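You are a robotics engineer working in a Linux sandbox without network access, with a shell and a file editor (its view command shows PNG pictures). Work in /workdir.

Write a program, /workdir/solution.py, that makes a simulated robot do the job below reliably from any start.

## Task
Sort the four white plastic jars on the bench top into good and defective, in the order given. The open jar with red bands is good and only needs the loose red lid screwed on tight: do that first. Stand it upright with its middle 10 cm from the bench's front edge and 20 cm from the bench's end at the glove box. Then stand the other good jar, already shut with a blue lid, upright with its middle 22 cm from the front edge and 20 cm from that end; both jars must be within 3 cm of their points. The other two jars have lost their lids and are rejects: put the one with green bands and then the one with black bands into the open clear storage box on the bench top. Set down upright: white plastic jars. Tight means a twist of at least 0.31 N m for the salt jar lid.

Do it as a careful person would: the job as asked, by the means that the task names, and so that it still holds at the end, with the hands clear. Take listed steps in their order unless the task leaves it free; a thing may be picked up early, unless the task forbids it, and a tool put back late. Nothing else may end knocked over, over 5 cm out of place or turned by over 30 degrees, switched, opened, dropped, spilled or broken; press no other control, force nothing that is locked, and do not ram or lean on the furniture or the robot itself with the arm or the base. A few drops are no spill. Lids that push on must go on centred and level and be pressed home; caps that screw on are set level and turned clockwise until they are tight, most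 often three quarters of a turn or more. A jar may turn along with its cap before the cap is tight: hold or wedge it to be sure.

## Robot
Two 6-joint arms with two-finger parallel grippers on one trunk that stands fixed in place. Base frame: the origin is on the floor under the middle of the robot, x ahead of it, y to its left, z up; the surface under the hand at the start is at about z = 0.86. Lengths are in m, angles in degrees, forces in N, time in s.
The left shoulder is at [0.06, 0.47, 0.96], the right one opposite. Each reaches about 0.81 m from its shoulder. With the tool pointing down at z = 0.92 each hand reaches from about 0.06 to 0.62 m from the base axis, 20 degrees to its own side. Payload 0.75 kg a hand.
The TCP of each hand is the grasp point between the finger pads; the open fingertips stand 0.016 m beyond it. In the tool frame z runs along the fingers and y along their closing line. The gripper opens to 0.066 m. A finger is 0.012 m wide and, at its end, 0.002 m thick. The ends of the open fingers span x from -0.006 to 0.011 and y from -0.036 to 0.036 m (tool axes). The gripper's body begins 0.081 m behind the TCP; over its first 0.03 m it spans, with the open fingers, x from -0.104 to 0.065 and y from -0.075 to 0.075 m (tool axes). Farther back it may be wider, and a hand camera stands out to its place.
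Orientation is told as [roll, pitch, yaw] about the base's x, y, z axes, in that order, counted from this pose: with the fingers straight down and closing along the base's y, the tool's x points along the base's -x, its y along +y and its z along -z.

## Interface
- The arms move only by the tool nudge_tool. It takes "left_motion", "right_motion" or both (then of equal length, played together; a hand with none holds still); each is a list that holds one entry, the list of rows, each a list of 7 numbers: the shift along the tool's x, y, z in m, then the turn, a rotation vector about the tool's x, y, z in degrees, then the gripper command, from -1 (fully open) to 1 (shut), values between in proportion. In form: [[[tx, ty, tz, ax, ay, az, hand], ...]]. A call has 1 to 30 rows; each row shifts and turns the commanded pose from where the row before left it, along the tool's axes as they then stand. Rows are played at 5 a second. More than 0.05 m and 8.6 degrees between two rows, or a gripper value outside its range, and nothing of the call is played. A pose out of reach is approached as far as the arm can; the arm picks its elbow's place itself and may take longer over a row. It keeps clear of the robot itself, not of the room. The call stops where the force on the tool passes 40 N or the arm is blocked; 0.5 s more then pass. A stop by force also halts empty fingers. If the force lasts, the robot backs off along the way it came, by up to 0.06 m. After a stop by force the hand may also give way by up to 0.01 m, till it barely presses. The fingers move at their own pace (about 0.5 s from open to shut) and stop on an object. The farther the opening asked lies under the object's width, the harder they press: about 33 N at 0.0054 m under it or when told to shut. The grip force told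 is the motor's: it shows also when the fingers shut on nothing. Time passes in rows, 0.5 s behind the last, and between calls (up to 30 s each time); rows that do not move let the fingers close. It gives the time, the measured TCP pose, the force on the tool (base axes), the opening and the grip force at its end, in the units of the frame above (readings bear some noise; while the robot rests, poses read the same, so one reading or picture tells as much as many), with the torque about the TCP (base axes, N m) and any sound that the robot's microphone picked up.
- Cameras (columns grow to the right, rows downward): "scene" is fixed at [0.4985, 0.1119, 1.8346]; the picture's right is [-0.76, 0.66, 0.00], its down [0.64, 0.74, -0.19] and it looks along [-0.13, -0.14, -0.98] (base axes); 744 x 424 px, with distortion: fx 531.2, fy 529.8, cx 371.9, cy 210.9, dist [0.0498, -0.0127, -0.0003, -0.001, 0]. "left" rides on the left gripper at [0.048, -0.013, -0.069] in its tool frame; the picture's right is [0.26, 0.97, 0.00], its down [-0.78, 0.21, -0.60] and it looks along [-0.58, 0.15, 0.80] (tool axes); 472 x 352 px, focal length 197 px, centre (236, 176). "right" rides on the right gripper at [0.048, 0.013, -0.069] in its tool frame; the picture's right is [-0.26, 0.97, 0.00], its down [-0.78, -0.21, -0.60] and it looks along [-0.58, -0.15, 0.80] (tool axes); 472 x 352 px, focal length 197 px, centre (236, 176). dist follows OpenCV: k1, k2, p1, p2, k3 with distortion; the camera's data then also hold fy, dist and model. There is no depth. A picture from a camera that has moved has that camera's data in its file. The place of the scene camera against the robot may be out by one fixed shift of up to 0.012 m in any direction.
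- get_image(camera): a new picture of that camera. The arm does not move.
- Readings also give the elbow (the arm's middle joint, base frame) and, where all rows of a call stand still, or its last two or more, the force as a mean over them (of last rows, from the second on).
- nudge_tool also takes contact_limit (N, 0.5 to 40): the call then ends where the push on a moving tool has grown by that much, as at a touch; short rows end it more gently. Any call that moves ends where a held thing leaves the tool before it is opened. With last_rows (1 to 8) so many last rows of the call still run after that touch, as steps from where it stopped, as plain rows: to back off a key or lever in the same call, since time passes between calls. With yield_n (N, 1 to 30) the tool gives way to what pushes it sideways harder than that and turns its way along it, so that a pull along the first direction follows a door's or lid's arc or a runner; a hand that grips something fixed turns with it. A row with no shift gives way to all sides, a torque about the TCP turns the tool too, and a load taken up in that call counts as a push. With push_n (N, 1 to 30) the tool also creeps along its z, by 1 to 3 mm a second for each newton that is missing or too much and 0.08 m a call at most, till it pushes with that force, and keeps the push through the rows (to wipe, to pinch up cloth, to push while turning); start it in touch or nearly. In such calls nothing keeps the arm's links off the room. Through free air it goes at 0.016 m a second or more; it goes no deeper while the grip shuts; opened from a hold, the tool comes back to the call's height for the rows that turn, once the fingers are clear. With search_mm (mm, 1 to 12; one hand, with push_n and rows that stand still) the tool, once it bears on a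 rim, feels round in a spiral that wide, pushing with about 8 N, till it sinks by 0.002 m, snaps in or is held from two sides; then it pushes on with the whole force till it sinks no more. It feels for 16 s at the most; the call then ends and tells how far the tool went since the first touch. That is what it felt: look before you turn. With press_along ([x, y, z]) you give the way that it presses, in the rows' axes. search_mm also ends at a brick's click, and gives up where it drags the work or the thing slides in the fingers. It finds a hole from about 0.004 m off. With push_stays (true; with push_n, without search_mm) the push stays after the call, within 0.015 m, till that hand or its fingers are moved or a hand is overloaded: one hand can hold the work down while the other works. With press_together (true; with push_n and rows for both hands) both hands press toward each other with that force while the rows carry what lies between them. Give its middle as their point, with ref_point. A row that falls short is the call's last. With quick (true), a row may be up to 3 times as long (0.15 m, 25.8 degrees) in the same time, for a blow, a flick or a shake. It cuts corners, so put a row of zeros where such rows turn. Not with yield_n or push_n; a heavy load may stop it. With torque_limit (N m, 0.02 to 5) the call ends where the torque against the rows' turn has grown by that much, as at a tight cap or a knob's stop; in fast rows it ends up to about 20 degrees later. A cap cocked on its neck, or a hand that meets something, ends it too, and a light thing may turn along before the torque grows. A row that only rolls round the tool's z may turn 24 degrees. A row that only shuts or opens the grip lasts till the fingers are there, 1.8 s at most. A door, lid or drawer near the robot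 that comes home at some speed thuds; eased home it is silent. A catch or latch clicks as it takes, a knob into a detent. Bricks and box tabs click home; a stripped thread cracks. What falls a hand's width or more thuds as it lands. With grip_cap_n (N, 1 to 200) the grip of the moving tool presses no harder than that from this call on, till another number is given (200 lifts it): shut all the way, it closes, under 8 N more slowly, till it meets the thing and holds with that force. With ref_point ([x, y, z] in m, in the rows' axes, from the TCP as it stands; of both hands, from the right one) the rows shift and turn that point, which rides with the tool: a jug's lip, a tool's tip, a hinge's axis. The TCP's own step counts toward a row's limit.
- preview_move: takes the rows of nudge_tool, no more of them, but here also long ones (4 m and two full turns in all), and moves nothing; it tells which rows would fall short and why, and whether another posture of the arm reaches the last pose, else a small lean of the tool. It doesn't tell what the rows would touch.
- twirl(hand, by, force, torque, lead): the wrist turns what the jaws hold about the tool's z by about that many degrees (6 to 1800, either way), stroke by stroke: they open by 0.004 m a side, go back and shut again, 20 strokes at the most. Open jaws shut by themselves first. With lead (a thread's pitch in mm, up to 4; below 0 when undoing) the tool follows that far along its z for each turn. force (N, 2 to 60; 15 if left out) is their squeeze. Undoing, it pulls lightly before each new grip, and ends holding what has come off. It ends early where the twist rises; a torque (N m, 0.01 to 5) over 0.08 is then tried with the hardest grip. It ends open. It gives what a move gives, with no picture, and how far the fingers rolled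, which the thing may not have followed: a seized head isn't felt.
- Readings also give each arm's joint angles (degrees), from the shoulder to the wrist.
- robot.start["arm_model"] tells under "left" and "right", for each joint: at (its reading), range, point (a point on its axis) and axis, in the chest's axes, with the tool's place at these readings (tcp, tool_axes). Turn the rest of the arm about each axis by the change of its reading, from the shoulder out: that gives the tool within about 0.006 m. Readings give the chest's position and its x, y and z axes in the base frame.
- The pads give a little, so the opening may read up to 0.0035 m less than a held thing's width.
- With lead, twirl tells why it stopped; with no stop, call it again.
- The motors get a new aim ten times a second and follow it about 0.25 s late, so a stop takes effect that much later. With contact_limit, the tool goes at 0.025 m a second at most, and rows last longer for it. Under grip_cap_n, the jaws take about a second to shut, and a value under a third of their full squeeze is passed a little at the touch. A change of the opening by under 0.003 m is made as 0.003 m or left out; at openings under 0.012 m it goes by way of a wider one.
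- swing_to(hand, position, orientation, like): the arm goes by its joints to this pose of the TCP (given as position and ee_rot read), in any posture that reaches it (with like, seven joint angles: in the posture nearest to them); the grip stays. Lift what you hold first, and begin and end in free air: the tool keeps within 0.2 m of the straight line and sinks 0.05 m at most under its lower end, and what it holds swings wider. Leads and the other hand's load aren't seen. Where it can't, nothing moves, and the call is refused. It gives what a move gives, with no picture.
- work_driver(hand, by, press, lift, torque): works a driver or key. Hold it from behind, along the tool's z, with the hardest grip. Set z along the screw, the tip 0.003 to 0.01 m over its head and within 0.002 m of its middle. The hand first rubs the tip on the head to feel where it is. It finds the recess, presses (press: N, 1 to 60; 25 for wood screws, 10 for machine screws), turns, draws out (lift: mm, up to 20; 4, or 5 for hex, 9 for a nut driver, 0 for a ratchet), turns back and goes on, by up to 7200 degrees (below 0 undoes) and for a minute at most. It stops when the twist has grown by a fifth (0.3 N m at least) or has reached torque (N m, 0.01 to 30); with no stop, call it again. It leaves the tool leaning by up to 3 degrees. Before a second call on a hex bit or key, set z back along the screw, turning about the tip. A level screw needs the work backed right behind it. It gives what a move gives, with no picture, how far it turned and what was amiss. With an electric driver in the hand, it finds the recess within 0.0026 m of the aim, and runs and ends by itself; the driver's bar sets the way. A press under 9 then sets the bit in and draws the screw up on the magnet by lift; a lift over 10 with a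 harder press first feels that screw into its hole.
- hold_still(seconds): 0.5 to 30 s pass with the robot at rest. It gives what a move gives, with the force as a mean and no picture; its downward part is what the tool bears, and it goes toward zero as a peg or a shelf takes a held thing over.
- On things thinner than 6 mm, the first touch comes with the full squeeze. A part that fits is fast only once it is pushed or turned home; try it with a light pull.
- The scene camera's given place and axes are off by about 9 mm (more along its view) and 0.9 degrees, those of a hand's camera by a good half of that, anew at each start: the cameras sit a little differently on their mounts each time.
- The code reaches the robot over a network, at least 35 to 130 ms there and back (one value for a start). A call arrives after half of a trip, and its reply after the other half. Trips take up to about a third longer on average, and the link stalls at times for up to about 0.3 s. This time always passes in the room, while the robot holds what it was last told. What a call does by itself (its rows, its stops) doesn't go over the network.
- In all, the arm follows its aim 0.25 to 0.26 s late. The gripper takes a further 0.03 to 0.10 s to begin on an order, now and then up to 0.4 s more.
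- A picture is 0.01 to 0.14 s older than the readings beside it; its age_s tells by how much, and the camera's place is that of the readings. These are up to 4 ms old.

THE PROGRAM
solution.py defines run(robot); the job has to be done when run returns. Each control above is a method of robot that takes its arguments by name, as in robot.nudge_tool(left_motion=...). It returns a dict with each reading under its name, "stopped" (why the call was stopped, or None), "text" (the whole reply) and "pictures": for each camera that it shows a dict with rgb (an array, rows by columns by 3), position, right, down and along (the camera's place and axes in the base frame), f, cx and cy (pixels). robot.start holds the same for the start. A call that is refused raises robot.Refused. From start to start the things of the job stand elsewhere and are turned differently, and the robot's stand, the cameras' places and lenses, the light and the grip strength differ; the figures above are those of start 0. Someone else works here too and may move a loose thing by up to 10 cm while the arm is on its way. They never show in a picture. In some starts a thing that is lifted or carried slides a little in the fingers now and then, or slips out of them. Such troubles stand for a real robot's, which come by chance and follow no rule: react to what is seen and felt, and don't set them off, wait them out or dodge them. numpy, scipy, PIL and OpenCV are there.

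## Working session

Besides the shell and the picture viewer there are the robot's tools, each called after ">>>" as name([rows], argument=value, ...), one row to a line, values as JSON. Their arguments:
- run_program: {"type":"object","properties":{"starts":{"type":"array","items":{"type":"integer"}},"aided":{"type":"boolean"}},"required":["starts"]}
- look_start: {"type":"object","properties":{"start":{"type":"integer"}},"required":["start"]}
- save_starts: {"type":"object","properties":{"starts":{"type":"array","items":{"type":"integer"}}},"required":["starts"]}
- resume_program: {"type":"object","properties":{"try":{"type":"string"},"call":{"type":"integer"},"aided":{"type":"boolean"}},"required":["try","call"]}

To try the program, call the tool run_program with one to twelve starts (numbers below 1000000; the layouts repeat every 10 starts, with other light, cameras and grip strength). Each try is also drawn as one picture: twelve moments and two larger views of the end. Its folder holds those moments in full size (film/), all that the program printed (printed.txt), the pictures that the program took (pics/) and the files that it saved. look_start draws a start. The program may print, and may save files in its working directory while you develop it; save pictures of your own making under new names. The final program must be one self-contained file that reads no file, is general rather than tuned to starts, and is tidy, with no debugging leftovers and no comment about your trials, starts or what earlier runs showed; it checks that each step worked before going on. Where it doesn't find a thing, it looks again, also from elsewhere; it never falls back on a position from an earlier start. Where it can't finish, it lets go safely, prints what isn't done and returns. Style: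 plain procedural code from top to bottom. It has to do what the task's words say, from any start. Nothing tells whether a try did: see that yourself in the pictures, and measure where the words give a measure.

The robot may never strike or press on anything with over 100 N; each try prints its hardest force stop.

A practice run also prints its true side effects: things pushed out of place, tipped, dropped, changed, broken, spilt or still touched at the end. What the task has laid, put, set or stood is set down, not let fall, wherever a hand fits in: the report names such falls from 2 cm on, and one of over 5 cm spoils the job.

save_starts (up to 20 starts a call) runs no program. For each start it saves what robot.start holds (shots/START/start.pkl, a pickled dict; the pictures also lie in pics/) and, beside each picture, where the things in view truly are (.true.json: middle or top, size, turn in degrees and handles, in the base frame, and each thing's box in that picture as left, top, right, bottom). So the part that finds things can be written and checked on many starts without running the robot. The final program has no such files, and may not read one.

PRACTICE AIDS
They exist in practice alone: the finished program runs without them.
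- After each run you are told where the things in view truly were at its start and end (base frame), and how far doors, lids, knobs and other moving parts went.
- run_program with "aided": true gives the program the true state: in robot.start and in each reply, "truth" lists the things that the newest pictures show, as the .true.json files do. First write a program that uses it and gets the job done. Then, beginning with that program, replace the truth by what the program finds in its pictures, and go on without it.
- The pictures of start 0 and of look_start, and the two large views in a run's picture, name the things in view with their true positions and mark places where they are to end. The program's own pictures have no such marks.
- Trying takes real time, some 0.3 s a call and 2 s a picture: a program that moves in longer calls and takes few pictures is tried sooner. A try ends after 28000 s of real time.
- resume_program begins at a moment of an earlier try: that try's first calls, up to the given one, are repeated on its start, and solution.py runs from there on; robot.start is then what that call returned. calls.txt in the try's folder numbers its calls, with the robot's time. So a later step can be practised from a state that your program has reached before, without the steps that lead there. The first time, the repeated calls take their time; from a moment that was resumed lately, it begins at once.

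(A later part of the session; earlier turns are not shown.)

```bash
cd /workdir && cat src/d_clear.py src/e_state.py src/f_move.py
```

```text
# ---------------------------------------------------------------- clearance

# The hand as spheres (x, y, z, radius) in tool axes; a finger's y is counted from its gripping face.
FINGER_SPHERES = np.array([(3, 1, 11, 5), (2, 4, -2, 8), (7, 9, -19, 10), (-7, 9, -19, 10), (15, 15, -39, 13),
                           (-15, 15, -39, 13), (14, 17, -61, 14), (-14, 17, -61, 14)]) / 1000
FINGER_ROOTS = [5, 7, 13, 15]
BODY_SPHERES = np.array([(x, y, -91, 17) for x in (-10, 10) for y in (-63, -42, -21, 0, 21, 42, 63)]
                        + [(x, y, z, 17) for x, z in ((-88, -110), (-80, -126), (-66, -120)) for y in (-9, 9)]
                        + [(-45, 0, -124, 16), (34, 0, -90, 11), (0, 0, -122, 31), (0, 0, -160, 34), (0, 0, -200, 38)]) / 1000
FOREARM_SPHERES = [(0.17, 0.037), (0.33, 0.035), (0.5, 0.028), (0.67, 0.028), (0.83, 0.034), (1.0, 0.045)]
UPPER_ARM_SPHERES = [(0.25, 0.05), (0.5, 0.05), (0.75, 0.05), (1.0, 0.07)]
# What is built onto the bench, as low and high corners counted from the bench's corner at the glove box.
FURNITURE = [((0.07, 0.015, 0), (1, 1, 1.2)),               # glove box
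             ((0.42, -0.30, 0), (1, 0.02, 0.6)),            # airlock and its panel
             ((0.383, -0.265, 0.145), (0.43, -0.02, 0.185)),  # valve handles
             ((0.331, -0.37, 0.23), (0.49, -0.35, 0.25)),   # handle of the door clamp
             ((0.425, -0.365, 0.08), (1, -0.29, 0.45)),     # airlock door
             ((0.53, -0.40, 0.1), (1, -0.30, 0.4)),         # its handle
             ((0.40, -1.03, 0), (1, -0.79, 0.09)),          # balance
             ((0.49, -1.03, 0), (1, -0.79, 0.4)),           # its draught shield
             ((0.51, -0.79, 0), (0.65, -0.64, 0.1))]        # vial rack


def arm_spheres(world, hand, q, opening):
    """Centres and radii of spheres that cover an arm, the fingers first, for an array of joint vectors."""
    tcp, axes, wrist, elbow = true_tool(world, hand, q)
    finger = FINGER_SPHERES + [0, opening / 2, 0, 0]
    lens = world["mount"][hand][0] + arm_errors(world, hand)[12:15]
    spheres = np.r_[finger, finger * [1, -1, 1, 1], BODY_SPHERES, [np.r_[lens + [0.002, 0, -0.011], 0.015]]]
    centres = [tcp[..., None, :] + spheres[:, :3] @ np.swapaxes(axes, -1, -2)]
    radii = [spheres[:, 3]]
    for start, end, chain in ((wrist, elbow, FOREARM_SPHERES), (elbow, world["shoulder"][hand], UPPER_ARM_SPHERES)):
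        shares, sizes = np.array(chain).T
        centres.append(start[..., None, :] + shares[:, None] * (end - start)[..., None, :])
        radii.append(sizes)
    return np.concatenate(centres, axis=-2), np.concatenate(radii)


def blocks(world, skip):
    """The furniture and the box's walls as (origin, axes, low corner, high corner)."""
    found = []
    if world["corner"] is not None:
        origin, axes = np.r_[world["corner"][:2], BENCH_Z], turn(2, world["corner"][2])
        found += [(origin, axes, np.array(low), np.array(high)) for low, high in FURNITURE]
    if "box" in world["slot"] and "box" not in skip:
        origin, axes = pose_in(world, world["slot"]["box"])
        x, y, z = BOX
        for side in (1, -1):
            for low in ((x - 0.006, -y, 0), (-x, y - 0.006, 0)):
                ends = np.array([low, BOX]) * [side, side, 1]
                found.append((origin, axes, ends.min(axis=0), ends.max(axis=0)))
    return found


def room_gaps(world, centres, radii, skip):
    """Each sphere's distance from the furniture and from the things that are not to be skipped."""
    gaps = np.full(centres.shape[:-1], 1.0)
    for origin, axes, low, high in blocks(world, skip):
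        local = (centres - origin) @ axes
        gaps = np.minimum(gaps, length(np.maximum(np.maximum(low - local, local - high), 0)))
    for name in things(world):
        if name != "box" and name not in skip:
            offset = centres - place_of(world, name)
            for radius, top in [(0.0255, 0.016)] if name == "lid" else [(0.03, 0.068), (0.0255, 0.096)]:
                gaps = np.minimum(gaps, np.hypot(np.maximum(length(offset[..., :2]) - radius, 0), np.maximum(offset[..., 2] - top, 0)))
    return gaps - radii


def other_hand(hand):
    return HANDS[1 - HANDS.index(hand)]


def clearance(world, hand, q, skip=(), other=None):
    """The arm's least distance from anything, for an array of joint vectors; -1 where the joints can't be so.
    The other arm is taken as it stands, at the joints given as other, or left out if other is False."""
    q = np.asarray(q)
    limits = world["limits"][hand]
    valid = ((q > limits[:, 0] + 4 * DEG) & (q < limits[:, 1] - 4 * DEG)).all(axis=-1) & (q[..., 2] > 20 * DEG)
    centres, radii = arm_spheres(world, hand, q[valid], FULL_OPENING)
    gaps = room_gaps(world, centres, radii, skip)
    above = centres[..., :-1, 2] - radii[:-1] - BENCH_Z + 0.008
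    above[..., :2 * len(FINGER_SPHERES)] += 0.015
    own = length(centres[..., :-10, :2] - world["shoulder"][hand][:2]) - radii[:-10] - 0.08
    least = np.min([gaps.min(axis=-1), above.min(axis=-1), own.min(axis=-1)], axis=0)
    if other is not False:
        idle = other_hand(hand)
        others, sizes = arm_spheres(world, idle, world["q"][idle] if other is None else other, world["opening"][idle])
        between = (centres ** 2).sum(axis=-1)[..., None] + (others ** 2).sum(axis=-1) - 2 * centres @ others.T
        least = np.minimum(least, (np.sqrt(np.maximum(between, 0)) - radii[:, None] - sizes).min(axis=(-1, -2)))
    result = np.full(q.shape[:-1], -1.0)
    result[valid] = least
    return result


# ---------------------------------------------------------------- readings and pictures

def note_readings(world, reply):
    for hand in HANDS:
        axes = Rotation.from_euler("xyz", reply[hand + "_ee_rot"], degrees=True).as_matrix() @ FINGERS_DOWN
        guess = np.array(reply[hand + "_joint angles"])[REAL_JOINTS] * DEG * SENSE[hand]
        world["q"][hand] = joints_near(np.array(reply[hand + "_position"]) - world["shoulder"][hand], axes, guess)
        world["opening"][hand] = reply[hand + "_opening"]
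    world["reply"] = reply


def new_world(robot):
    """All that the program knows, as it stands at the start."""
    start = robot.start
    world = {"robot": robot, "x": np.zeros(0), "prior": np.zeros(0), "spread": np.zeros(0), "slot": {}, "seen": [],
             "shoulder": {}, "limits": {}, "mount": {}, "q": {}, "opening": {}, "lids": {"blue": LID_SHUT},
             "corner": None, "held": None, "at rest": True, "screwed": 0.0, "fingers seen": [], "order": {}, "aim": {}, "lean": {}, "trim": {}, "grip": {hand: -1.0 for hand in HANDS}}
    for camera, picture in start["pictures"].items():
        axes = Rotation.from_matrix(np.c_[picture["right"], picture["down"], picture["along"]]).as_matrix()
        world["mount"][camera] = np.array(picture["position"], float), axes
    add_unknowns(world, "scene", np.zeros(6), [0.01] * 3 + [0.012] * 3)
    add_unknowns(world, "fingers", np.zeros(6), [1e-5] * 6)
    for hand in HANDS:
        model = start["arm_model"][hand]
        world["shoulder"][hand] = np.array(start["chest position"]) + model["point"][1]
        world["limits"][hand] = np.array(model["range"])[REAL_JOINTS] * DEG
        add_unknowns(world, hand, np.zeros(18), np.r_[np.array([1.2, 0.7, 0.7, 3.5, 2.5, 2.5]) * DEG, 0.007, 0.007, 0.004,
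                                                     np.array([0.5, 0.5, 0.01]) * DEG, [0.0045] * 3, [0.4 * DEG] * 3])
    note_readings(world, start)
    for hand in HANDS:
        tcp, axes = tool_now(world, hand)
        place, camera_axes = world["mount"][hand]
        world["mount"][hand] = (place - tcp) @ axes, axes.T @ camera_axes
        start_afresh(world, hand)
    return world


def call(world, control, **arguments):
    reply = getattr(world["robot"], control)(**arguments)
    note_readings(world, reply)
    world["at rest"] = control == "hold_still"
    if world["held"] and world["opening"][world["held"]["hand"]] < 0.035:
        name, world["held"] = world["held"]["name"], None
        print(f"{TITLES[name].capitalize()} has slipped out of the fingers.")
        raise Lost(name)
    return reply


def look(world, camera):
    """A new view. Pictures trail the readings, so the arms come to rest first."""
    if not world["at rest"]:
        call(world, "hold_still", seconds=0.5)
    view = make_view(world, camera, world["robot"].get_image(camera=camera)["pictures"][camera])
    if world["held"]:
        see_held(world, view)
    return view


# ---------------------------------------------------------------- moving the arms

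def softness(q):
    """How far the soft joints sag from their order, and how far friction holds them back when they move."""
    reach = length(forward(q)[2][:2])
    return (np.array([0, 3.0 * reach, 0.4, 0, 0.15, 0]) * DEG,
            np.array([0.15, 0.5 + 1.2 * reach, 0.45, 0.22, 0.2, 0.18]) * DEG)


def start_afresh(world, hand):
    """Takes the arm's order to be the one that holds it where it is."""
    q = world["q"][hand]
    world["aim"][hand], world["order"][hand] = q.copy(), q - softness(q)[0]
    world["lean"][hand], world["trim"][hand] = np.zeros(6), np.zeros(6)


def send(world, hand, orders, **options):
    """Plays joint orders as rows. Returns why the robot stopped, or None."""
    rows = []
    for order in orders:
        poses = forward(np.array([world["order"][hand], order]))
        parts = int(max(length(poses[0][1] - poses[0][0]) / 0.045, length(to_vector(poses[1][0].T @ poses[1][1])) / (8 * DEG))) + 1
        tcps, frames = forward(np.linspace(world["order"][hand], order, parts + 1))[:2]
        for k in range(parts):
            row = np.r_[(tcps[k + 1] - tcps[k]) @ frames[k], to_vector(frames[k].T @ frames[k + 1]) / DEG, world["grip"][hand]]
            rows.append(row.tolist())
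        world["order"][hand] = order
    for first in range(0, len(rows), 30):
        stopped = call(world, "nudge_tool", **{hand + "_motion": [rows[first:first + 30]]}, **options)["stopped"]
        if stopped:
            start_afresh(world, hand)
            return stopped
    return None


def follow(world, hand, path, **options):
    """Moves through the joint vectors of the path, making up for sag and friction."""
    orders = []
    for q in path:
        world["lean"][hand] = np.clip(world["lean"][hand] + (q - world["aim"][hand]) / (0.12 * DEG), -1, 1)
        world["aim"][hand] = q
        sag, friction = softness(q)
        orders.append(q - sag + world["lean"][hand] * friction + world["trim"][hand])
    return send(world, hand, orders, **options)


def settle(world, hand, within=0.001, tries=8):
    """Corrects joint by joint until the tool rests where it was aimed. Returns why the robot stopped, or None."""
    goal = world["aim"][hand]
    for attempt in range(tries):
        tcps, frames = forward(np.array([goal, world["q"][hand]]))[:2]
        miss = max(length((tcps[1] - tcps[0]) * [1, 1, 0.6]), length(to_vector(frames[0].T @ frames[1])) / 10)
        if miss < within * (1 + attempt / 10):
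            break
        error = goal - world["q"][hand]
        error *= np.abs(error) * [0.5, 0.3, 0.4, 0.2, 0.2, 0.06] > within * 0.35
        sag, friction = softness(goal)
        lean = np.where(error != 0, np.sign(error), world["lean"][hand])
        world["trim"][hand] += error - 0.25 * (lean - world["lean"][hand]) * friction
        world["lean"][hand] = lean
        stopped = send(world, hand, [goal - sag + lean * friction + world["trim"][hand]] * 2)
        if stopped:
            return stopped
    return None


def line(world, hand, tcp, axes, step=0.015):
    """The joint vectors along the straight way from where the hand is aimed to the pose."""
    start, frame = true_tool(world, hand, world["aim"][hand])[:2]
    swing = to_vector(axes @ frame.T)
    shares = np.linspace(0, 1, int(max(length(tcp - start) / step, length(swing) / (step * 4))) + 2)[1:, None]
    return true_joints(world, hand, start + shares * (tcp - start), from_vector(shares * swing) @ frame, np.sign(world["aim"][hand][4]))


def slide(world, hand, tcp, axes, step=0.015, **options):
    """Moves the tool straight to the pose. Returns why the robot stopped, or None."""
    path = line(world, hand, tcp, axes, step)
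    if not np.isfinite(path).all() or np.abs(np.diff(np.r_[[world["aim"][hand]], path], axis=0)).max() > 30 * DEG:
        return "the way is out of reach"
    return follow(world, hand, path, **options)


def set_grip(world, hand, opening, **options):
    world["grip"][hand] = float(np.clip(1 - 2 * opening / FULL_OPENING, -1, 1))
    return send(world, hand, [world["order"][hand]] * 3, **options)


def joint_line(start, end):
    return np.linspace(start, end, int(np.abs(end - start).max() / (2.5 * DEG)) + 2)


def free_way(world, hand, goal):
    """Joint vectors to go through, straight from one to the next, that keep the empty hand clear of everything."""
    start = world["q"][hand]
    ends = clearance(world, hand, [start, goal])
    random = np.random.default_rng(0)

    def clear(a, b):
        path = joint_line(a, b)
        tcps = true_tool(world, hand, path)[0]
        near = [np.minimum(0.035, min(gap, 0.02) - 0.003 + 0.15 * length(tcps - true_tool(world, hand, end)[0]))
                for gap, end in zip(ends, (start, goal))]
        return (clearance(world, hand, path) >= np.minimum(*near)).all()

    if clear(start, goal):
        return [goal]
    trees = [[(start, [])], [(goal, [])]]
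    for attempt in range(500):
        grow, rest = trees[attempt % 2], trees[1 - attempt % 2]
        base, way = grow[random.integers(len(grow))] if attempt > 60 else grow[0]
        node = base + random.random() * 0.7 * (rest[0][0] - base) + np.array([0, -10, -4, 0, 0, 0]) * DEG
        node = node + random.normal(size=6) * np.array([8, 10, 12, 12, 15, 20]) * DEG * (0.7 + attempt / 200)
        if clearance(world, hand, [node])[0] < 0.015 or not clear(base, node):
            continue
        grow.append((node, way + [node]))
        for meeting, tail in sorted(rest, key=lambda entry: length(entry[0] - node))[:3]:
            if clear(node, meeting):
                vias = way + [node] + tail[::-1]
                return (vias if attempt % 2 == 0 else vias[::-1]) + [goal]
    raise Trouble(f"no free way for the {hand} hand")


def travel(world, hand, goal):
    """Brings the empty hand to the joint vector by a free way."""
    for via in free_way(world, hand, goal):
        start = world["q"][hand]
        for q in np.linspace(start, via, int((np.abs(via - start) * [1, 1, 1, 0.5, 0.7, 0.4]).max() / (35 * DEG)) + 2)[1:]:
            order = q - softness(q)[0]
            tcp, axes = forward(order)[:2]
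            angles = Rotation.from_matrix(axes @ FINGERS_DOWN).as_euler("xyz", degrees=True)
            try:
                stopped = call(world, "swing_to", hand=hand, position=(tcp + world["shoulder"][hand]).tolist(), orientation=angles.tolist(),
                               like=np.insert(order * SENSE[hand] / DEG, 2, 0).tolist())["stopped"]
            except world["robot"].Refused as refusal:
                stopped = str(refusal)
            start_afresh(world, hand)
            if stopped:
                raise Trouble(f"the {hand} hand was stopped on its way: {stopped}")
            world["aim"][hand], world["order"][hand] = q, order
            world["lean"][hand] = np.clip((q - start) / (2 * DEG), -1, 1)


def home(hand):
    """The joint vector with the hand beside its shoulder, out of the other's way and out of the scene camera's view."""
    return np.array([65 * SENSE[hand][0], -18, 100, 0, 98, 0]) * DEG


def park(world, hand):
    if np.abs(world["q"][hand] - home(hand)).max() > 5 * DEG:
        travel(world, hand, home(hand))
```

```bash
cd /workdir && cat src/g_survey.py src/h_plan.py
```

```text
# ---------------------------------------------------------------- the survey

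def viewpoints(world, hand, target, again):
    """Joint vectors high over the bench's front from which the hand's camera sees the target,
    and the left one the bench's end. When looking again they face other ways."""
    side = np.sign(world["shoulder"][hand][1])
    for reach, waist, height, tilt, aside in ((0.38, 58, 0.29, 0, 15), (0.45, 48, 0.21, -5, -20),
                                              (0.50, 68, 0.22, 18, 20), (0.35, 40, 0.25, 12, -5)):
        tcp = np.r_[world["shoulder"][hand][:2] + reach * turn(2, -side * waist * DEG)[:2, 0], BENCH_Z + height]
        heading = np.arctan2(target[1] - tcp[1], target[0] + 0.05 - tcp[0]) + side * (-20 - aside if again else aside) * DEG
        choices = true_joints(world, hand, tcp, aim((tilt + np.arange(0, 30, 5)) * DEG, heading), 1)
        yield from choices[clearance(world, hand, choices) > 0.04][:1]
    if hand == "left":
        for place, heading in (((0.24, 0.28, 0.3), 40), ((0.30, 0.36, 0.27), 15))[:1 + again]:
            yield true_joints(world, hand, np.array(place) + BENCH_Z * UP, aim(0, heading * DEG), 1)


def discover(world, views, name, least):
    """Searches the views for the thing, and notes its place if it stands out with at least that score."""
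    place, score = search(world, views, name)
    if score > least:
        note_place(world, name, place, 0.005 if len(views) > 2 else 0.015)
    return score > least


def survey(world, names, again=False):
    """Looks over the bench with all three cameras for the named things and the bench's corner."""
    for hand in HANDS:
        park(world, hand)
    for name in names:
        world["slot"].pop(name, None)
    bright = [name for name in ("lid", "blue", "salt", "green") if name in names]
    views = [look(world, "scene")]
    for name in bright:
        discover(world, views, name, 0.72)
    take_in(world, views[0], things(world))
    middle = np.mean([place_of(world, name) for name in things(world)] or [(0.45, 0, 0)], axis=0)
    sightings = []
    for hand in HANDS:
        for q in viewpoints(world, hand, middle, again):
            travel(world, hand, q)
            views.append(look(world, hand))
            if hand not in world["fingers seen"] and take_in(world, dict(views[-1], frame=np.eye(3)), ["fingers"])["fingers"] > 0.5:
                world["fingers seen"].append(hand)
                hide_robot(world, views[-1])
            for name in bright if len(things(world)) < 2 else ():
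                if name not in things(world):
                    discover(world, views[-1:], name, 0.8)
            sightings.append(take_in(world, views[-1], things(world)))
        park(world, hand)
    if world["corner"] is None:
        corner, score = find_corner(world, views)
        world["corner"] = corner if score > 0.3 else None
    for name in names:
        if sum(shares.get(name, 0) > 0.6 for shares in sightings) < 2:
            world["slot"].pop(name, None)
            if discover(world, views, name, 0.4):
                if sum(take_in(world, view, [name]).get(name, 0) > 0.6 for view in views[::-1]) < 2:
                    del world["slot"][name]
    missing = [name for name in names if name not in things(world)]
    if (missing or world["corner"] is None) and not again:
        survey(world, missing, True)


def see_held(world, view):
    """Measures how the held thing sits in the fingers, if the view is that hand's, and marks the pixels that it covers."""
    held = world["held"]
    if view["camera"] == held["hand"]:
        before = world["slot"]["held"]
        add_unknowns(world, "held", world["x"][before], [0.003, 0.0007, 0.004, 1.5 * DEG, 7 * DEG, 1e-5])
        held["seen"] = take_in(world, dict(view, frame=held["frame"], pivot=held["height"]), [held["name"]]).get(held["name"], 0)
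        if held["seen"] < 0.6:
            world["slot"]["held"] = before
    foot, axes = held_pose(world)
    corners = np.concatenate([points for points, _ in solids(world, held["name"], 24)])
    cover(view["hidden"], project(view, camera_pose(world, view), foot + 1.05 * corners @ axes.T)[0])


def follow_up(world, views, name):
    """Looks around the old place of a thing that does not fit the first view. Returns whether that view shows it after all."""
    old, before = spot_of(world, name), world["slot"][name]
    place, score = search(world, views, name, old)
    stayed = suitability(world, views, name, old[None])[0]
    moved = length(place[:2] - old[:2]) > 0.015 and score > stayed + 0.2
    for view in views if score > 0.55 else ():
        if moved or view["camera"] != "scene":
            note_place(world, name, place, 0.006)
            if take_in(world, view, [name]).get(name, 0) > 0.7:
                return view is views[0]
    world["slot"][name] = before
    return not moved and suitability(world, views[:1], name, old[None])[0] > 0.6


def inspect(world, camera, wanted=None):
    """Takes a picture, brings the estimate up to date and follows things that have been moved.
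    The wanted thing is measured afresh; returns whether it was seen."""
    views = [look(world, camera)]
    if wanted:
        note_place(world, wanted, spot_of(world, wanted), 0.003, gripped=not world["held"] and max(world["grip"].values()) > 0)
    shares = take_in(world, views[0], things(world))
    seen = shares.get(wanted, 0) > 0.5
    for name in things(world):
        put_away = name != "box" and in_box(world, place_of(world, name))
        if (name == wanted and not seen) or (shares.get(name, 1) <= 0.5 and not put_away):
            if camera != "scene" and len(views) == 1:
                views.append(look(world, "scene"))
            seen |= follow_up(world, views, name) and name == wanted
    return seen


# ---------------------------------------------------------------- planning grips and ways

GRIP_POINT = np.array([0.003, 0.0, 0.006])
LID_GRIP, BODY_GRIP, NECK_GRIP = 0.0135, 0.054, 0.087
HOVER = 0.07
TILTS, BENDS, HEADINGS = np.array([0, 15, 30, 45, 60, 72]) * DEG, np.array([1, -1]), np.arange(-180, 180, 10) * DEG


def grip_height(world, name):
    """Jars are taken by the neck or the lid, but by the body while the lid lies loose on them."""
    return LID_GRIP if name == "lid" else BODY_GRIP if world["lids"].get(name) == LID_LOOSE else NECK_GRIP


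def grip_joints(world, hand, point, tilt, heading, bend, back=0.0):
    """The joint vectors that have the point between the fingers, or that far ahead of them."""
    axes = aim(tilt, heading)
    return true_joints(world, hand, point - axes @ (GRIP_POINT + back * UP), axes, bend)


def strain(world, hand, q, skip, margin=1.0, other=None):
    """A cost for coming close to things, to a straight elbow or to a straight wrist; infinite within the margin."""
    gap = clearance(world, hand, q, skip, home(other_hand(hand)) if other is None else other)
    elbow, wrist = q[..., 2], np.abs(q[..., 4])
    cost = np.maximum(0.03 - gap, 0) * 60 + np.maximum(62 * DEG - elbow, 0) * 5 + np.maximum(40 * DEG - wrist, 0) * 2
    allowed = (gap > 0.012 * margin) & (wrist > 15 * DEG * margin) & (elbow > (20 + 20 * margin) * DEG)
    return np.where(allowed, cost + 0.1 * np.abs(q[..., 3]) + 0.05 * np.abs(q[..., 5]), np.inf)


def grip_costs(world, hand, name, foot, margin=1.0):
    """The cost of gripping the thing at this place, for each tilt, bend of the wrist and heading."""
    tilt, bend, heading = np.meshgrid(TILTS, BENDS, HEADINGS, indexing="ij")
    point = foot + grip_height(world, name) * UP
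    q = np.array([grip_joints(world, hand, point + lift * UP, tilt, heading, bend, back)
                  for lift, back in ((0, 0), (0, HOVER / 2), (0, HOVER), (0.125 if in_box(world, foot) else 0.03, 0))])
    skip = (name, "salt") if foot[2] > BENCH_Z + 0.05 else (name,)
    return strain(world, hand, q, skip, margin).max(axis=0) + (1.5 if name == "lid" else 0.4) * tilt


def route(world, name, start, end):
    """Points for the foot of a carried thing: low over the bare bench, higher where flat things may lie,
    and round jars where that is shorter than over them. Also the share of the way at each point."""
    span = length((end - start)[:2])
    shares = np.linspace(0, 1, int(span / 0.012) + 2)
    aside = np.cross(UP, end - start) / (span + 1e-6)
    routes = []
    for swerve in (0, 0.03, -0.03, 0.06, -0.06, 0.1, -0.1, 0.14, -0.14):
        points = start + shares[:, None] * (end - start) + np.sin(np.pi * shares)[:, None] * swerve * aside
        points[:, 2] = BENCH_Z
        depth = from_corner(world, points)[:, 0]
        blocked = (room_gaps(world, points + 0.008 * UP, 0.03, (name,)) < 0.012) | in_box(world, points)
        lift = np.where(blocked, BOX[2] + 0.02, np.where(depth > 0.24, 0.045, 0.022))
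        points[:, 2] += (lift - 2 * length(points[:, None] - points)).max(axis=1)
        steps = length(np.diff(points[:, :2], axis=0))
        routes.append((steps @ (1 + 20 * lift[1:] + 10 * (depth[1:] < 0.035)), points))
    points = min(routes, key=lambda entry: entry[0])[1]
    rise, fall = (np.linspace(a, b, int(length(b - a) / 0.012) + 2) for a, b in ((start, points[0]), (points[-1], end)))
    return np.r_[rise[:-1], points, fall[1:]], np.r_[np.zeros(len(rise) - 1), shares, np.ones(len(fall) - 1)]


def plan_carry(world, hand, name, start, pick_costs, targets, margin=1.0):
    """The cheapest way to carry the thing from the start to one of the targets, or None."""
    plans = []
    swings = wrap(HEADINGS - HEADINGS[:, None])
    for target in targets if np.isfinite(pick_costs).any() else ():
        costs = pick_costs[..., None] + grip_costs(world, hand, name, target, margin)[..., None, :] + 0.2 * np.abs(swings)
        feet, shares = route(world, name, start, target)
        for index in np.argsort(costs, axis=None)[:min(200, np.isfinite(costs).sum())]:
            t, b, first, last = grip = np.unravel_index(index, costs.shape)
            if plans and costs[grip] > min(plan["cost"] for plan in plans):
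                break
            headings = HEADINGS[first] + shares * swings[first, last]
            path = grip_joints(world, hand, feet + grip_height(world, name) * UP, TILTS[t], headings, BENDS[b])
            worst = strain(world, hand, path[shares < 1], (name,), margin).max()
            if np.isfinite(worst) and np.abs(np.diff(path, axis=0)).max() < 25 * DEG:
                plans.append({"cost": costs[grip] + worst, "hand": hand, "pick": (t, b, first), "put": (t, b, last),
                              "target": target, "path": path[:np.argmax(shares == 1) + 1]})
                if len(plans) % 3 == 0:
                    break
    return min(plans, key=lambda plan: plan["cost"], default=None)


def plan_move(world, name, start, targets):
    plans = [plan_carry(world, hand, name, start, grip_costs(world, hand, name, start), targets) for hand in HANDS]
    return min(filter(None, plans), key=lambda plan: plan["cost"], default=None)


def free_spots(world, name, near, room=0.045):
    """Places on the bare front of the bench with that much room around the thing, the nearest to near first."""
    offsets = np.stack(np.meshgrid(np.arange(0.06, 0.23, 0.02), np.arange(-0.8, -0.1, 0.02)), axis=-1).reshape(-1, 2)
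    spots = np.c_[to_base(world, offsets), np.full(len(offsets), BENCH_Z)]
    spots = spots[(room_gaps(world, spots + 0.008 * UP, 0.03, (name,)) > room) & ~in_box(world, spots)]
    return spots[np.argsort(length(spots[:, :2] - near[:2]))]


def plan_next_move(world, name, targets):
    """A move to one of the targets, or else to a free spot from which a second move gets there."""
    if not targets:
        raise Trouble(f"there is no room for {TITLES[name]} where it is to go")
    start = place_of(world, name)
    best = plan_move(world, name, start, targets)
    if best is not None and best["cost"] < 3.5:
        return best
    choices = [(best["cost"], best)] if best else []
    for spot in free_spots(world, name, (start + np.mean(targets, axis=0) + [0.6, 0, 0]) / 4)[:90:6]:
        first = plan_move(world, name, start, [spot])
        second = first and plan_move(world, name, spot, targets)
        if second:
            choices.append((max(first["cost"], second["cost"]) + 1, dict(first, halfway=True)))
            if len(choices) > 3:
                break
    if not choices:
        raise Trouble(f"no way to move {TITLES[name]}")
    return min(choices, key=lambda choice: choice[0])[1]


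def targets_for(world, name, goal):
    """Where the thing's foot may go. The goal is "mouth" for the salt jar's, "box", or a place on the bench."""
    if not isinstance(goal, str):
        return [goal] if room_gaps(world, goal + 0.008 * UP, 0.03, (name,)) > 0.004 else []
    if goal == "mouth":
        return [place_of(world, "salt") + LID_LOOSE * UP]
    origin, axes = pose_in(world, world["slot"]["box"])
    others = [place_of(world, other) for other in JARS if other != name and other in things(world) and in_box(world, place_of(world, other))]
    spots = [origin + axes @ (x, y, BOX_FLOOR) for y in (-0.075, -0.045, 0.045, 0.075) + (-0.015, 0.015) * bool(others) for x in (-0.015, 0, 0.015)]
    return [spot for spot in spots if all(length(spot - other) > 0.08 for other in others)]
```

```bash
cd /workdir && cat src/i_handle.py src/j_cap.py src/k_job.py dbg.py
```

```text
# ---------------------------------------------------------------- picking up and putting down

def move_to(world, hand, tcp, axes, within, tries=8):
    stopped = slide(world, hand, tcp, axes, 0.012) or settle(world, hand, within, tries)
    if stopped:
        raise Trouble(f"the {hand} hand was stopped: {stopped}")


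def reach_for(world, hand, name, offset, tilt, heading, bend, stages=(HOVER, 0.04, 0.0)):
    """Brings the open fingers round the point at that offset from the thing's foot, looking at the thing before each stage."""
    planned, axes = place_of(world, name), aim(tilt, heading)
    travel(world, hand, grip_joints(world, hand, planned + offset, tilt, heading, bend, stages[0]))
    for back in stages[1:]:
        if not inspect(world, hand, name):
            raise Lost(name)
        if length(place_of(world, name) - planned) > 0.012:
            raise Trouble(f"{TITLES[name]} has been moved")
        foot, lean = pose_in(world, world["slot"][name])
        move_to(world, hand, foot + lean @ offset - axes @ (GRIP_POINT + back * UP), axes, 0.0012)


def back_off(world, hand):
    """Opens the hand and draws it back along its fingers, as far as the arm allows."""
    set_grip(world, hand, FULL_OPENING)
    tcp, axes = tool_now(world, hand)
    for back in (HOVER, 0.05, 0.03):
        if np.isfinite(line(world, hand, tcp - back * axes[:, 2], axes)).all():
            slide(world, hand, tcp - back * axes[:, 2] + 0.003 * UP, axes)
            return


def pick_up(world, name, hand, grip):
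    tilt, bend, heading = TILTS[grip[0]], BENDS[grip[1]], HEADINGS[grip[2]]
    park(world, other_hand(hand))
    reach_for(world, hand, name, grip_height(world, name) * UP, tilt, heading, bend)
    set_grip(world, hand, 0)
    if not 0.038 < world["opening"][hand] < 0.063:
        raise Trouble(f"the fingers did not close on {TITLES[name]}")
    tcp, axes = tool_now(world, hand)
    frame = aim(tilt, 0) @ aim(tilt, heading).T @ axes
    height = grip_height(world, name)
    point = frame @ axes.T @ (place_of(world, name) + height * UP - tcp)
    add_unknowns(world, "held", [point[0], 0, point[2], 0, 0, 0], [1e-3] * 6)
    del world["slot"][name]
    world["held"] = {"name": name, "hand": hand, "frame": frame, "grip": grip, "height": height}
    hold_at(world, held_pose(world)[0] + 0.022 * UP, 0.003)


def in_hand(world):
    """The held thing's foot and axes, counted from the TCP in axes that were level when it was gripped."""
    point, lean = pose_in(world, world["slot"]["held"])
    return point - world["held"]["height"] * lean[:, 2], lean


def held_pose(world):
    """The held thing's foot and axes in the base frame."""
    tcp, axes = tool_now(world, world["held"]["hand"])
    foot, lean = in_hand(world)
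    level = axes @ world["held"]["frame"].T
    return tcp + level @ foot, level @ lean


def hold_at(world, target, within, tries=8):
    """Moves the held thing straight to where it is upright with its foot at the target."""
    foot, lean = in_hand(world)
    level = turn(2, HEADINGS[world["held"]["grip"][2]]) @ lean.T
    move_to(world, world["held"]["hand"], target - level @ foot, level @ world["held"]["frame"], within, tries)


def carry(world, goal):
    """Carries the held thing to over its goal, and on if the goal has been moved meanwhile. Returns the target for its foot."""
    name, hand = world["held"]["name"], world["held"]["hand"]
    for leg in range(4):
        inspect(world, "scene")
        wanted = "salt" if leg and isinstance(goal, str) and goal == "mouth" else None
        if not inspect(world, hand, wanted) and wanted:
            raise Lost(wanted)
        foot, targets = held_pose(world)[0], targets_for(world, name, goal)
        below = [target for target in targets if length((target - foot)[:2]) < 0.014]
        if leg and below:
            return min(below, key=lambda target: length(target - foot))
        costs = np.full((len(TILTS), len(BENDS), len(HEADINGS)), np.inf)
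        costs[world["held"]["grip"]] = 0
        plan = plan_carry(world, hand, name, foot, costs, targets, 0.4)
        if plan is None:
            break
        stopped = follow(world, hand, plan["path"][1:])
        if stopped:
            raise Trouble(f"the {hand} hand was stopped: {stopped}")
        world["held"]["grip"] = plan["put"]
        hold_at(world, np.r_[plan["target"][:2], held_pose(world)[0][2]], 0.004)
    raise Trouble(f"no way to carry {TITLES[name]}")


def put_down(world, goal):
    """Sets the held thing down at its goal, lets go, and looks whether it stands there."""
    name, hand = world["held"]["name"], world["held"]["hand"]
    target = carry(world, goal)
    capping = target[2] > BENCH_Z + 0.05
    hold_at(world, target + 0.014 * UP, 0.001 if capping else 0.002)
    if not capping:
        inspect(world, hand)
    hold_at(world, target - 0.001 * UP, 0.003, tries=1)
    foot = held_pose(world)[0]
    if foot[2] > target[2] + (0.004 if capping else 0.01):
        raise Trouble(f"{TITLES[name]} does not go all the way down")
    world["held"] = None
    if capping:
        name, world["lids"]["salt"] = "salt", LID_LOOSE
    note_place(world, name, foot)
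    back_off(world, hand)
    if not inspect(world, hand, name):
        raise Lost(name)


def bring(world, name, goal):
    """Takes the thing to its goal, by way of a free spot if no hand reaches both places."""
    for _ in range(3):
        plan = plan_next_move(world, name, targets_for(world, name, goal))
        pick_up(world, name, plan["hand"], plan["pick"])
        put_down(world, plan["target"] if "halfway" in plan else goal)
        if "halfway" not in plan:
            return
    raise Trouble(f"no way to move {TITLES[name]}")


# ---------------------------------------------------------------- screwing the lid on

STROKE = 90
PITCH = 0.004
ROLLS = np.arange(-170, 171, 10) * DEG


def plan_tightening(world, site):
    """The cheapest way for one hand to hold the jar at the site from the side while the other turns its lid from above, or None."""
    plans = []
    tilt, bend, heading = (grid.ravel() for grid in np.meshgrid(np.array([76, 78]) * DEG, BENDS, HEADINGS))
    for holder in HANDS:
        capper = other_hand(holder)
        above = np.array([true_joints(world, capper, site + (LID_LOOSE + LID_GRIP + GRIP_POINT[2] + lift) * UP, aim(0, 0), 1) for lift in (0, 0.05)])
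        rolled = np.repeat(above[:, None], len(ROLLS), axis=1)
        rolled[..., 5] = ROLLS
        if not np.isfinite(strain(world, capper, rolled, ("salt", "lid"))).any(axis=1).all():
            continue
        holds = np.array([grip_joints(world, holder, site + BODY_GRIP * UP, tilt, heading, bend, back) for back in (0, HOVER / 2, HOVER)])
        costs = strain(world, holder, holds, ("salt", "lid")).max(axis=0)
        for k in np.argsort(costs)[:min(8, np.isfinite(costs).sum())]:
            turning = strain(world, capper, rolled, ("salt", "lid"), 0.7, holds[0, k]).max(axis=0)
            windows = np.lib.stride_tricks.sliding_window_view(turning, STROKE // 10 + 1).max(axis=1)
            if np.isfinite(windows).any():
                plans.append({"cost": costs[k] + windows.min(), "holder": holder, "hold": (tilt[k], heading[k], bend[k]),
                              "heading": above[0, 5] - ROLLS[windows.argmin()]})
    return min(plans, key=lambda plan: plan["cost"], default=None)


def make_room(world):
    """Returns a plan for tightening the lid, after moving the jar if both hands can't work on it where it stands."""
    place = place_of(world, "salt")
    plan = plan_tightening(world, place)
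    if plan is None:
        sites = [(plan_tightening(world, site), site) for site in free_spots(world, "salt", place)[:200]]
        sites = [(plan["cost"] + 4 * length(site - place), site) for plan, site in sites if plan]
        if sites:
            bring(world, "salt", min(sites, key=lambda entry: entry[0])[1])
            plan = plan_tightening(world, place_of(world, "salt"))
    if plan is None:
        raise Trouble("both hands can't get at the jar with red bands")
    return plan


def play(world, hand, rows, **options):
    """Plays rows that are given as (push along the fingers, roll in degrees, gripper command)."""
    motion = [[0, 0, push, 0, 0, roll, grip] for push, roll, grip in rows]
    return call(world, "nudge_tool", **{hand + "_motion": [motion]}, **options)


def screw(world, hand):
    """Turns the lid clockwise, stroke by stroke, until the wrist has felt it tight several times. Returns whether it has."""
    first, felt = world["q"][hand][5], 0
    for _ in range(9):
        play(world, hand, [(0, 0, 1)] * 3 + [(0.0015, 0, 1)])
        if not 0.044 < world["opening"][hand] < 0.055:
            raise Trouble("the fingers did not close on the red lid")
        snug = play(world, hand, [(PITCH * 3 / 360, 3, 1)] * (STROKE // 3), torque_limit=0.2)["stopped"]
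        while snug and felt < 6 and world["q"][hand][5] - first < (STROKE + 6) * DEG:
            twist = play(world, hand, [(0, 1.5, 1)])[hand + "_ft_torque"][2]
            felt += (twist > 0.4) + 2 * (twist > 0.55)
        rolled = (world["q"][hand][5] - first) / DEG
        world["screwed"] += rolled
        if felt >= 6:
            return True
        play(world, hand, [(-0.0015, 0, -1), (0, 0, -1), (0, 0, -1)] + [(0, -rolled / 5, -1)] * 5)
    return False


def tighten(world, plan):
    """One hand holds the jar by its body while the other screws the lid tight."""
    holder, capper = plan["holder"], other_hand(plan["holder"])
    park(world, capper)
    reach_for(world, holder, "salt", BODY_GRIP * UP, *plan["hold"], stages=(HOVER, 0.045, 0.015, 0))
    set_grip(world, holder, 0)
    if not 0.054 < world["opening"][holder] < 0.063:
        raise Trouble("the fingers did not close on the jar with red bands")
    on_axis = aim(0, plan["heading"]) @ [0.002, 0, 0]
    reach_for(world, capper, "salt", (LID_LOOSE + LID_GRIP) * UP + on_axis, 0, plan["heading"], 1, stages=(0.05, 0.03, 0))
    tight = screw(world, capper)
    start_afresh(world, capper)
    if not tight or world["screwed"] < 150:
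        raise Trouble("the red lid is cocked" if tight else "the red lid does not take")
    world["lids"]["salt"] = LID_SHUT
    back_off(world, capper)
    park(world, capper)
    back_off(world, holder)
    if not inspect(world, holder, "salt"):
        raise Lost("salt")


# ---------------------------------------------------------------- the job

def cap(world):
    if "salt" not in world["lids"]:
        make_room(world)
        bring(world, "lid", "mouth")
    if world["lids"]["salt"] == LID_LOOSE:
        tighten(world, make_room(world))


def stand(world, name, from_front):
    goal = np.r_[to_base(world, (from_front, -0.20)), BENCH_Z]
    if length(place_of(world, name) - goal) > 0.015:
        bring(world, name, goal)
    if length(place_of(world, name) - goal) > 0.015:
        raise Trouble(f"{TITLES[name]} is off its point")


def reject(world, name):
    if not in_box(world, place_of(world, name)):
        bring(world, name, "box")
    if not in_box(world, place_of(world, name)):
        raise Trouble(f"{TITLES[name]} is not in the box")


def missing(world):
    return [name for name in JARS + ("box",) + ("lid",) * ("salt" not in world["lids"]) if name not in things(world)]


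def find_everything(world):
    """Looks for all that has no known place. Until it is tight, the red lid may be on its jar or off it."""
    if missing(world) or world["corner"] is None:
        survey(world, missing(world))
    if {"salt", "lid"} & set(missing(world)) and world["lids"].get("salt") != LID_SHUT:
        if world["lids"].pop("salt", None) is None:
            world["lids"]["salt"] = LID_LOOSE
        for name in ("salt", "lid"):
            world["slot"].pop(name, None)
        survey(world, missing(world))
    if world["corner"] is None:
        raise Trouble("the bench's corner is not to be seen")
    if missing(world):
        raise Lost(missing(world)[0])


def free_hands(world):
    """Sets down what is held, opens both hands and parks them, the higher hand first."""
    held = world["held"]
    if held:
        for spot in free_spots(world, held["name"], held_pose(world)[0], 0.03)[:60:10]:
            try:
                put_down(world, spot)
            except Trouble:
                pass
            if not world["held"]:
                break
        else:
            tcp, axes = tool_now(world, held["hand"])
            slide(world, held["hand"], tcp + (BENCH_Z - held_pose(world)[0][2]) * UP, axes, contact_limit=15)
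    world["held"] = None
    for hand in sorted(HANDS, key=lambda hand: -tool_now(world, hand)[0][2]):
        if world["grip"][hand] > -1 or tool_now(world, hand)[0][2] < BENCH_Z + 0.13:
            back_off(world, hand)
        try:
            park(world, hand)
        except Trouble as trouble:
            print(f"Could not park: {trouble}.")


def persist(world, step, *arguments):
    """Tries a step up to five times, with free hands and a fresh look after each failure. Returns whether it worked."""
    for _ in range(5):
        try:
            find_everything(world)
            step(world, *arguments)
            return True
        except Lost as lost:
            print(f"Lost sight of {TITLES[lost.args[0]]}.")
            free_hands(world)
            world["slot"].pop(lost.args[0], None)
        except (Trouble, world["robot"].Refused) as trouble:
            print(f"Trouble: {trouble}.")
            free_hands(world)
            inspect(world, "scene")
    return False


def run(robot):
    world = new_world(robot)
    steps = [("screwing the red lid on tight", cap),
             ("standing the jar with red bands on its point", stand, "salt", 0.10),
             ("standing the jar with the blue lid on its point", stand, "blue", 0.22),
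             ("putting the jar with green bands into the box", reject, "green"),
             ("putting the jar with black bands into the box", reject, "black")]
    for _ in range(2):
        for number, (_, step, *arguments) in enumerate(steps):
            if not persist(world, step, *arguments):
                print("Not done: " + "; ".join(entry[0] for entry in steps[number:]) + ".")
                return
        free_hands(world)
        inspect(world, "scene")
    print("Done.")

# ---- dev only
import pickle,time
np.set_printoptions(precision=1,suppress=True,linewidth=200,floatmode='fixed',sign=' ')
NAMES={'salt jar':'salt','salt jar lid':'lid','alumina jar':'blue','zirconia jar':'green','carbon black jar':'black','top storage box':'box'}
LOG=open('dbg.txt','w'); TRUTH={}; SHOTS=[]; FORCES=[]; DUMPS=[]
def say(*a): print(*a,file=LOG,flush=True)
def true_of(n): return '' if n not in TRUTH else 'TRUE %s yaw %.0f tilt %.1f'%(np.array(TRUTH[n]['centre'])*1e3,TRUTH[n]['yaw'],TRUTH[n]['tilt'])
def look(world,camera):
    if not world['at rest']: call(world,'hold_still',seconds=0.5)
    r=world['robot'].get_image(camera=camera); p=r['pictures'][camera]; TRUTH.clear()
    for t in r.get('truth') or []:
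        if t['name'] in NAMES: TRUTH[NAMES[t['name']]]=t
    view=make_view(world,camera,p); view['rgb']=p['rgb']; world['pic']=p
    if world['held']:
        snap=bare(world); see_held(world,view); h=world['held']
        if camera==h['hand']:
            foot,ax=held_pose(world)
            say('   held',h['name'],'%.2f'%h['seen'],world['x'][world['slot']['held']]*([1e3]*3+[1/DEG]*3),'open %.1f'%(world['opening'][camera]*1e3),'mid',(foot+ax[:,2]*(.008 if h['name']=='lid' else .0465))*1e3,'tilt %.1f'%(np.arccos(ax[2,2])/DEG),true_of(h['name']))
            if h['seen']<0.72: keep(snap,camera,'held')
    return view
def bare(world):
    w=dict(world); w.pop('robot'); w['reply']={a:b for a,b in w['reply'].items() if a not in('truth','pictures')}; return pickle.dumps(w)
def keep(snap,camera,what):
    if len(DUMPS)<12: DUMPS.append(1); pickle.dump((snap,camera,what),open('f%03d.pkl'%len(SHOTS),'wb'))
_take_in=take_in
def take_in(world,view,names):
    snap=bare(world) if world.get('wanted') in names and 'frame' not in view and len(names)>1 else None
    rgb=view.pop('rgb'); sh=_take_in(world,view,names); view['rgb']=rgb
    if world['corner'] is not None and names!=['fingers'] and (len(names)>1 or 'frame' in view or world['reply']['clock']>45):
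        im=cv2.resize(rgb[:,:,::-1],None,fx=1.5,fy=1.5,interpolation=cv2.INTER_CUBIC)
        for e in measure(view,outlines(world,view,names),2):
            for p,g in zip(e['pixels'],e['good']): cv2.circle(im,tuple(((p+.5)*1.5-.5).round().astype(int).tolist()),1,(0,255,0) if g else (255,0,255),-1)
        SHOTS.append(1); cv2.imwrite('v%03d.jpg'%len(SHOTS),im); say('  v%03d'%len(SHOTS),'%.1fs'%world['reply']['clock'],view['camera'],'held' if 'frame' in view else '',{k:round(float(x),2) for k,x in sh.items()})
    if snap and sh.get(world['wanted'],0)<0.62: keep(snap,view['camera'],world['wanted'])
    return sh
_inspect=inspect
def inspect(world,camera,wanted=None):
    world['wanted']=wanted; p0=wanted and place_of(world,wanted); r=_inspect(world,camera,wanted); world['wanted']=None
    if wanted: say('   wanted',wanted,r,place_of(world,wanted)*1e3,'change',(place_of(world,wanted)-p0)*1e3,world['x'][world['slot'][wanted][3:5]]/DEG,true_of(wanted))
    return r
_settle=settle
def settle(world,hand,within=0.001,tries=8):
    def err(): return (true_tool(world,hand,world['q'][hand])[0]-true_tool(world,hand,world['aim'][hand])[0])*1e3
    e0=err(); t0=world['reply']['clock']; m=_settle(world,hand,within,tries); say('  settle',hand,e0,'->',err(),'%.1fs'%(world['reply']['clock']-t0),(world['q'][hand]-world['aim'][hand])/DEG); return m
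def state(world,tag):
    r=world['reply']; out=[tag,'%.1fs'%r['clock'],(r.get('stopped') or '')[:70]]
    for h in HANDS:
        if np.abs(world['q'][h]-home(h)).max()>6*DEG: out+=[h[0],tool_now(world,h)[0]*1e3,'q3 %.0f q6 %.0f'%(world['q'][h][2]/DEG,world['q'][h][5]/DEG),'F',np.array(r[h+'_force']),'T',np.array(r[h+'_ft_torque'])*100,'o %.1f g %.0f'%(r[h+'_opening']*1e3,r[h+'_grasp_force'])]
    say(*out)
def traced(f):
    def g(world,*a,**k):
        say('>',f.__name__,'%.1fs'%world['reply']['clock'],[x*1e3 if isinstance(x,np.ndarray) else x for x in a if not isinstance(x,(dict,list))] if f.__name__!='pick_up' else (a[0],a[1],round(TILTS[a[2][0]]/DEG),int(BENDS[a[2][1]]),round(HEADINGS[a[2][2]]/DEG)))
        try: return f(world,*a,**k)
        except Exception as e:
            state(world,'!! '+f.__name__+' '+repr(e)[:90])
            if 'no way' in repr(e) or 'no free' in repr(e): keep(bare(world),None,'plan')
            raise
    return g
for n in 'pick_up put_down tighten survey free_hands back_off'.split(): globals()[n]=traced(globals()[n])
_search=search
def search(world,views,name,near=None):
    r=_search(world,views,name,near)
    if near is not None: say('   search',name,'old %.2f new %.2f'%(suitability(world,views,name,near[None])[0],r[1]),near[:2]*1e3,r[0][:2]*1e3,'MOVED?' if length(near[:2]-r[0][:2])>.015 and r[1]>.55 else '')
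    return r
_play=play
def play(world,hand,rows,**k):
    r=_play(world,hand,rows,**k); say('    play',len(rows),'q6 %.0f z %.1f Tz %.2f open %.1f'%(world['q'][hand][5]/DEG,tool_now(world,hand)[0][2]*1e3,r[hand+'_ft_torque'][2],r[hand+'_opening']*1e3),(r['stopped'] or '')[:60]); return r
_note=note_readings
def note_readings(world,r):
    _note(world,r); FORCES.extend((world['q'][h][2]/DEG,length(np.array(r[h+'_force']))) for h in HANDS)
    if r.get('stopped') and 'torque grew' not in r['stopped']: state(world,'STOP')
    for l in r.get('text','').split('\n'):
        if 'sound' in l or 'heard' in l: say('   SOUND',l)
_run=run
def run(robot):
    global new_world
    kept=[]; _nw=new_world
    def new_world(r): kept.append(_nw(r)); return kept[0]
    try: _run(robot)
    finally: say('END',{n:place_of(kept[0],n)*1e3 for n in things(kept[0])},'screwed %.0f'%kept[0]['screwed']); open('end.pkl','wb').write(bare(kept[0])); np.save('forces.npy',FORCES)
```

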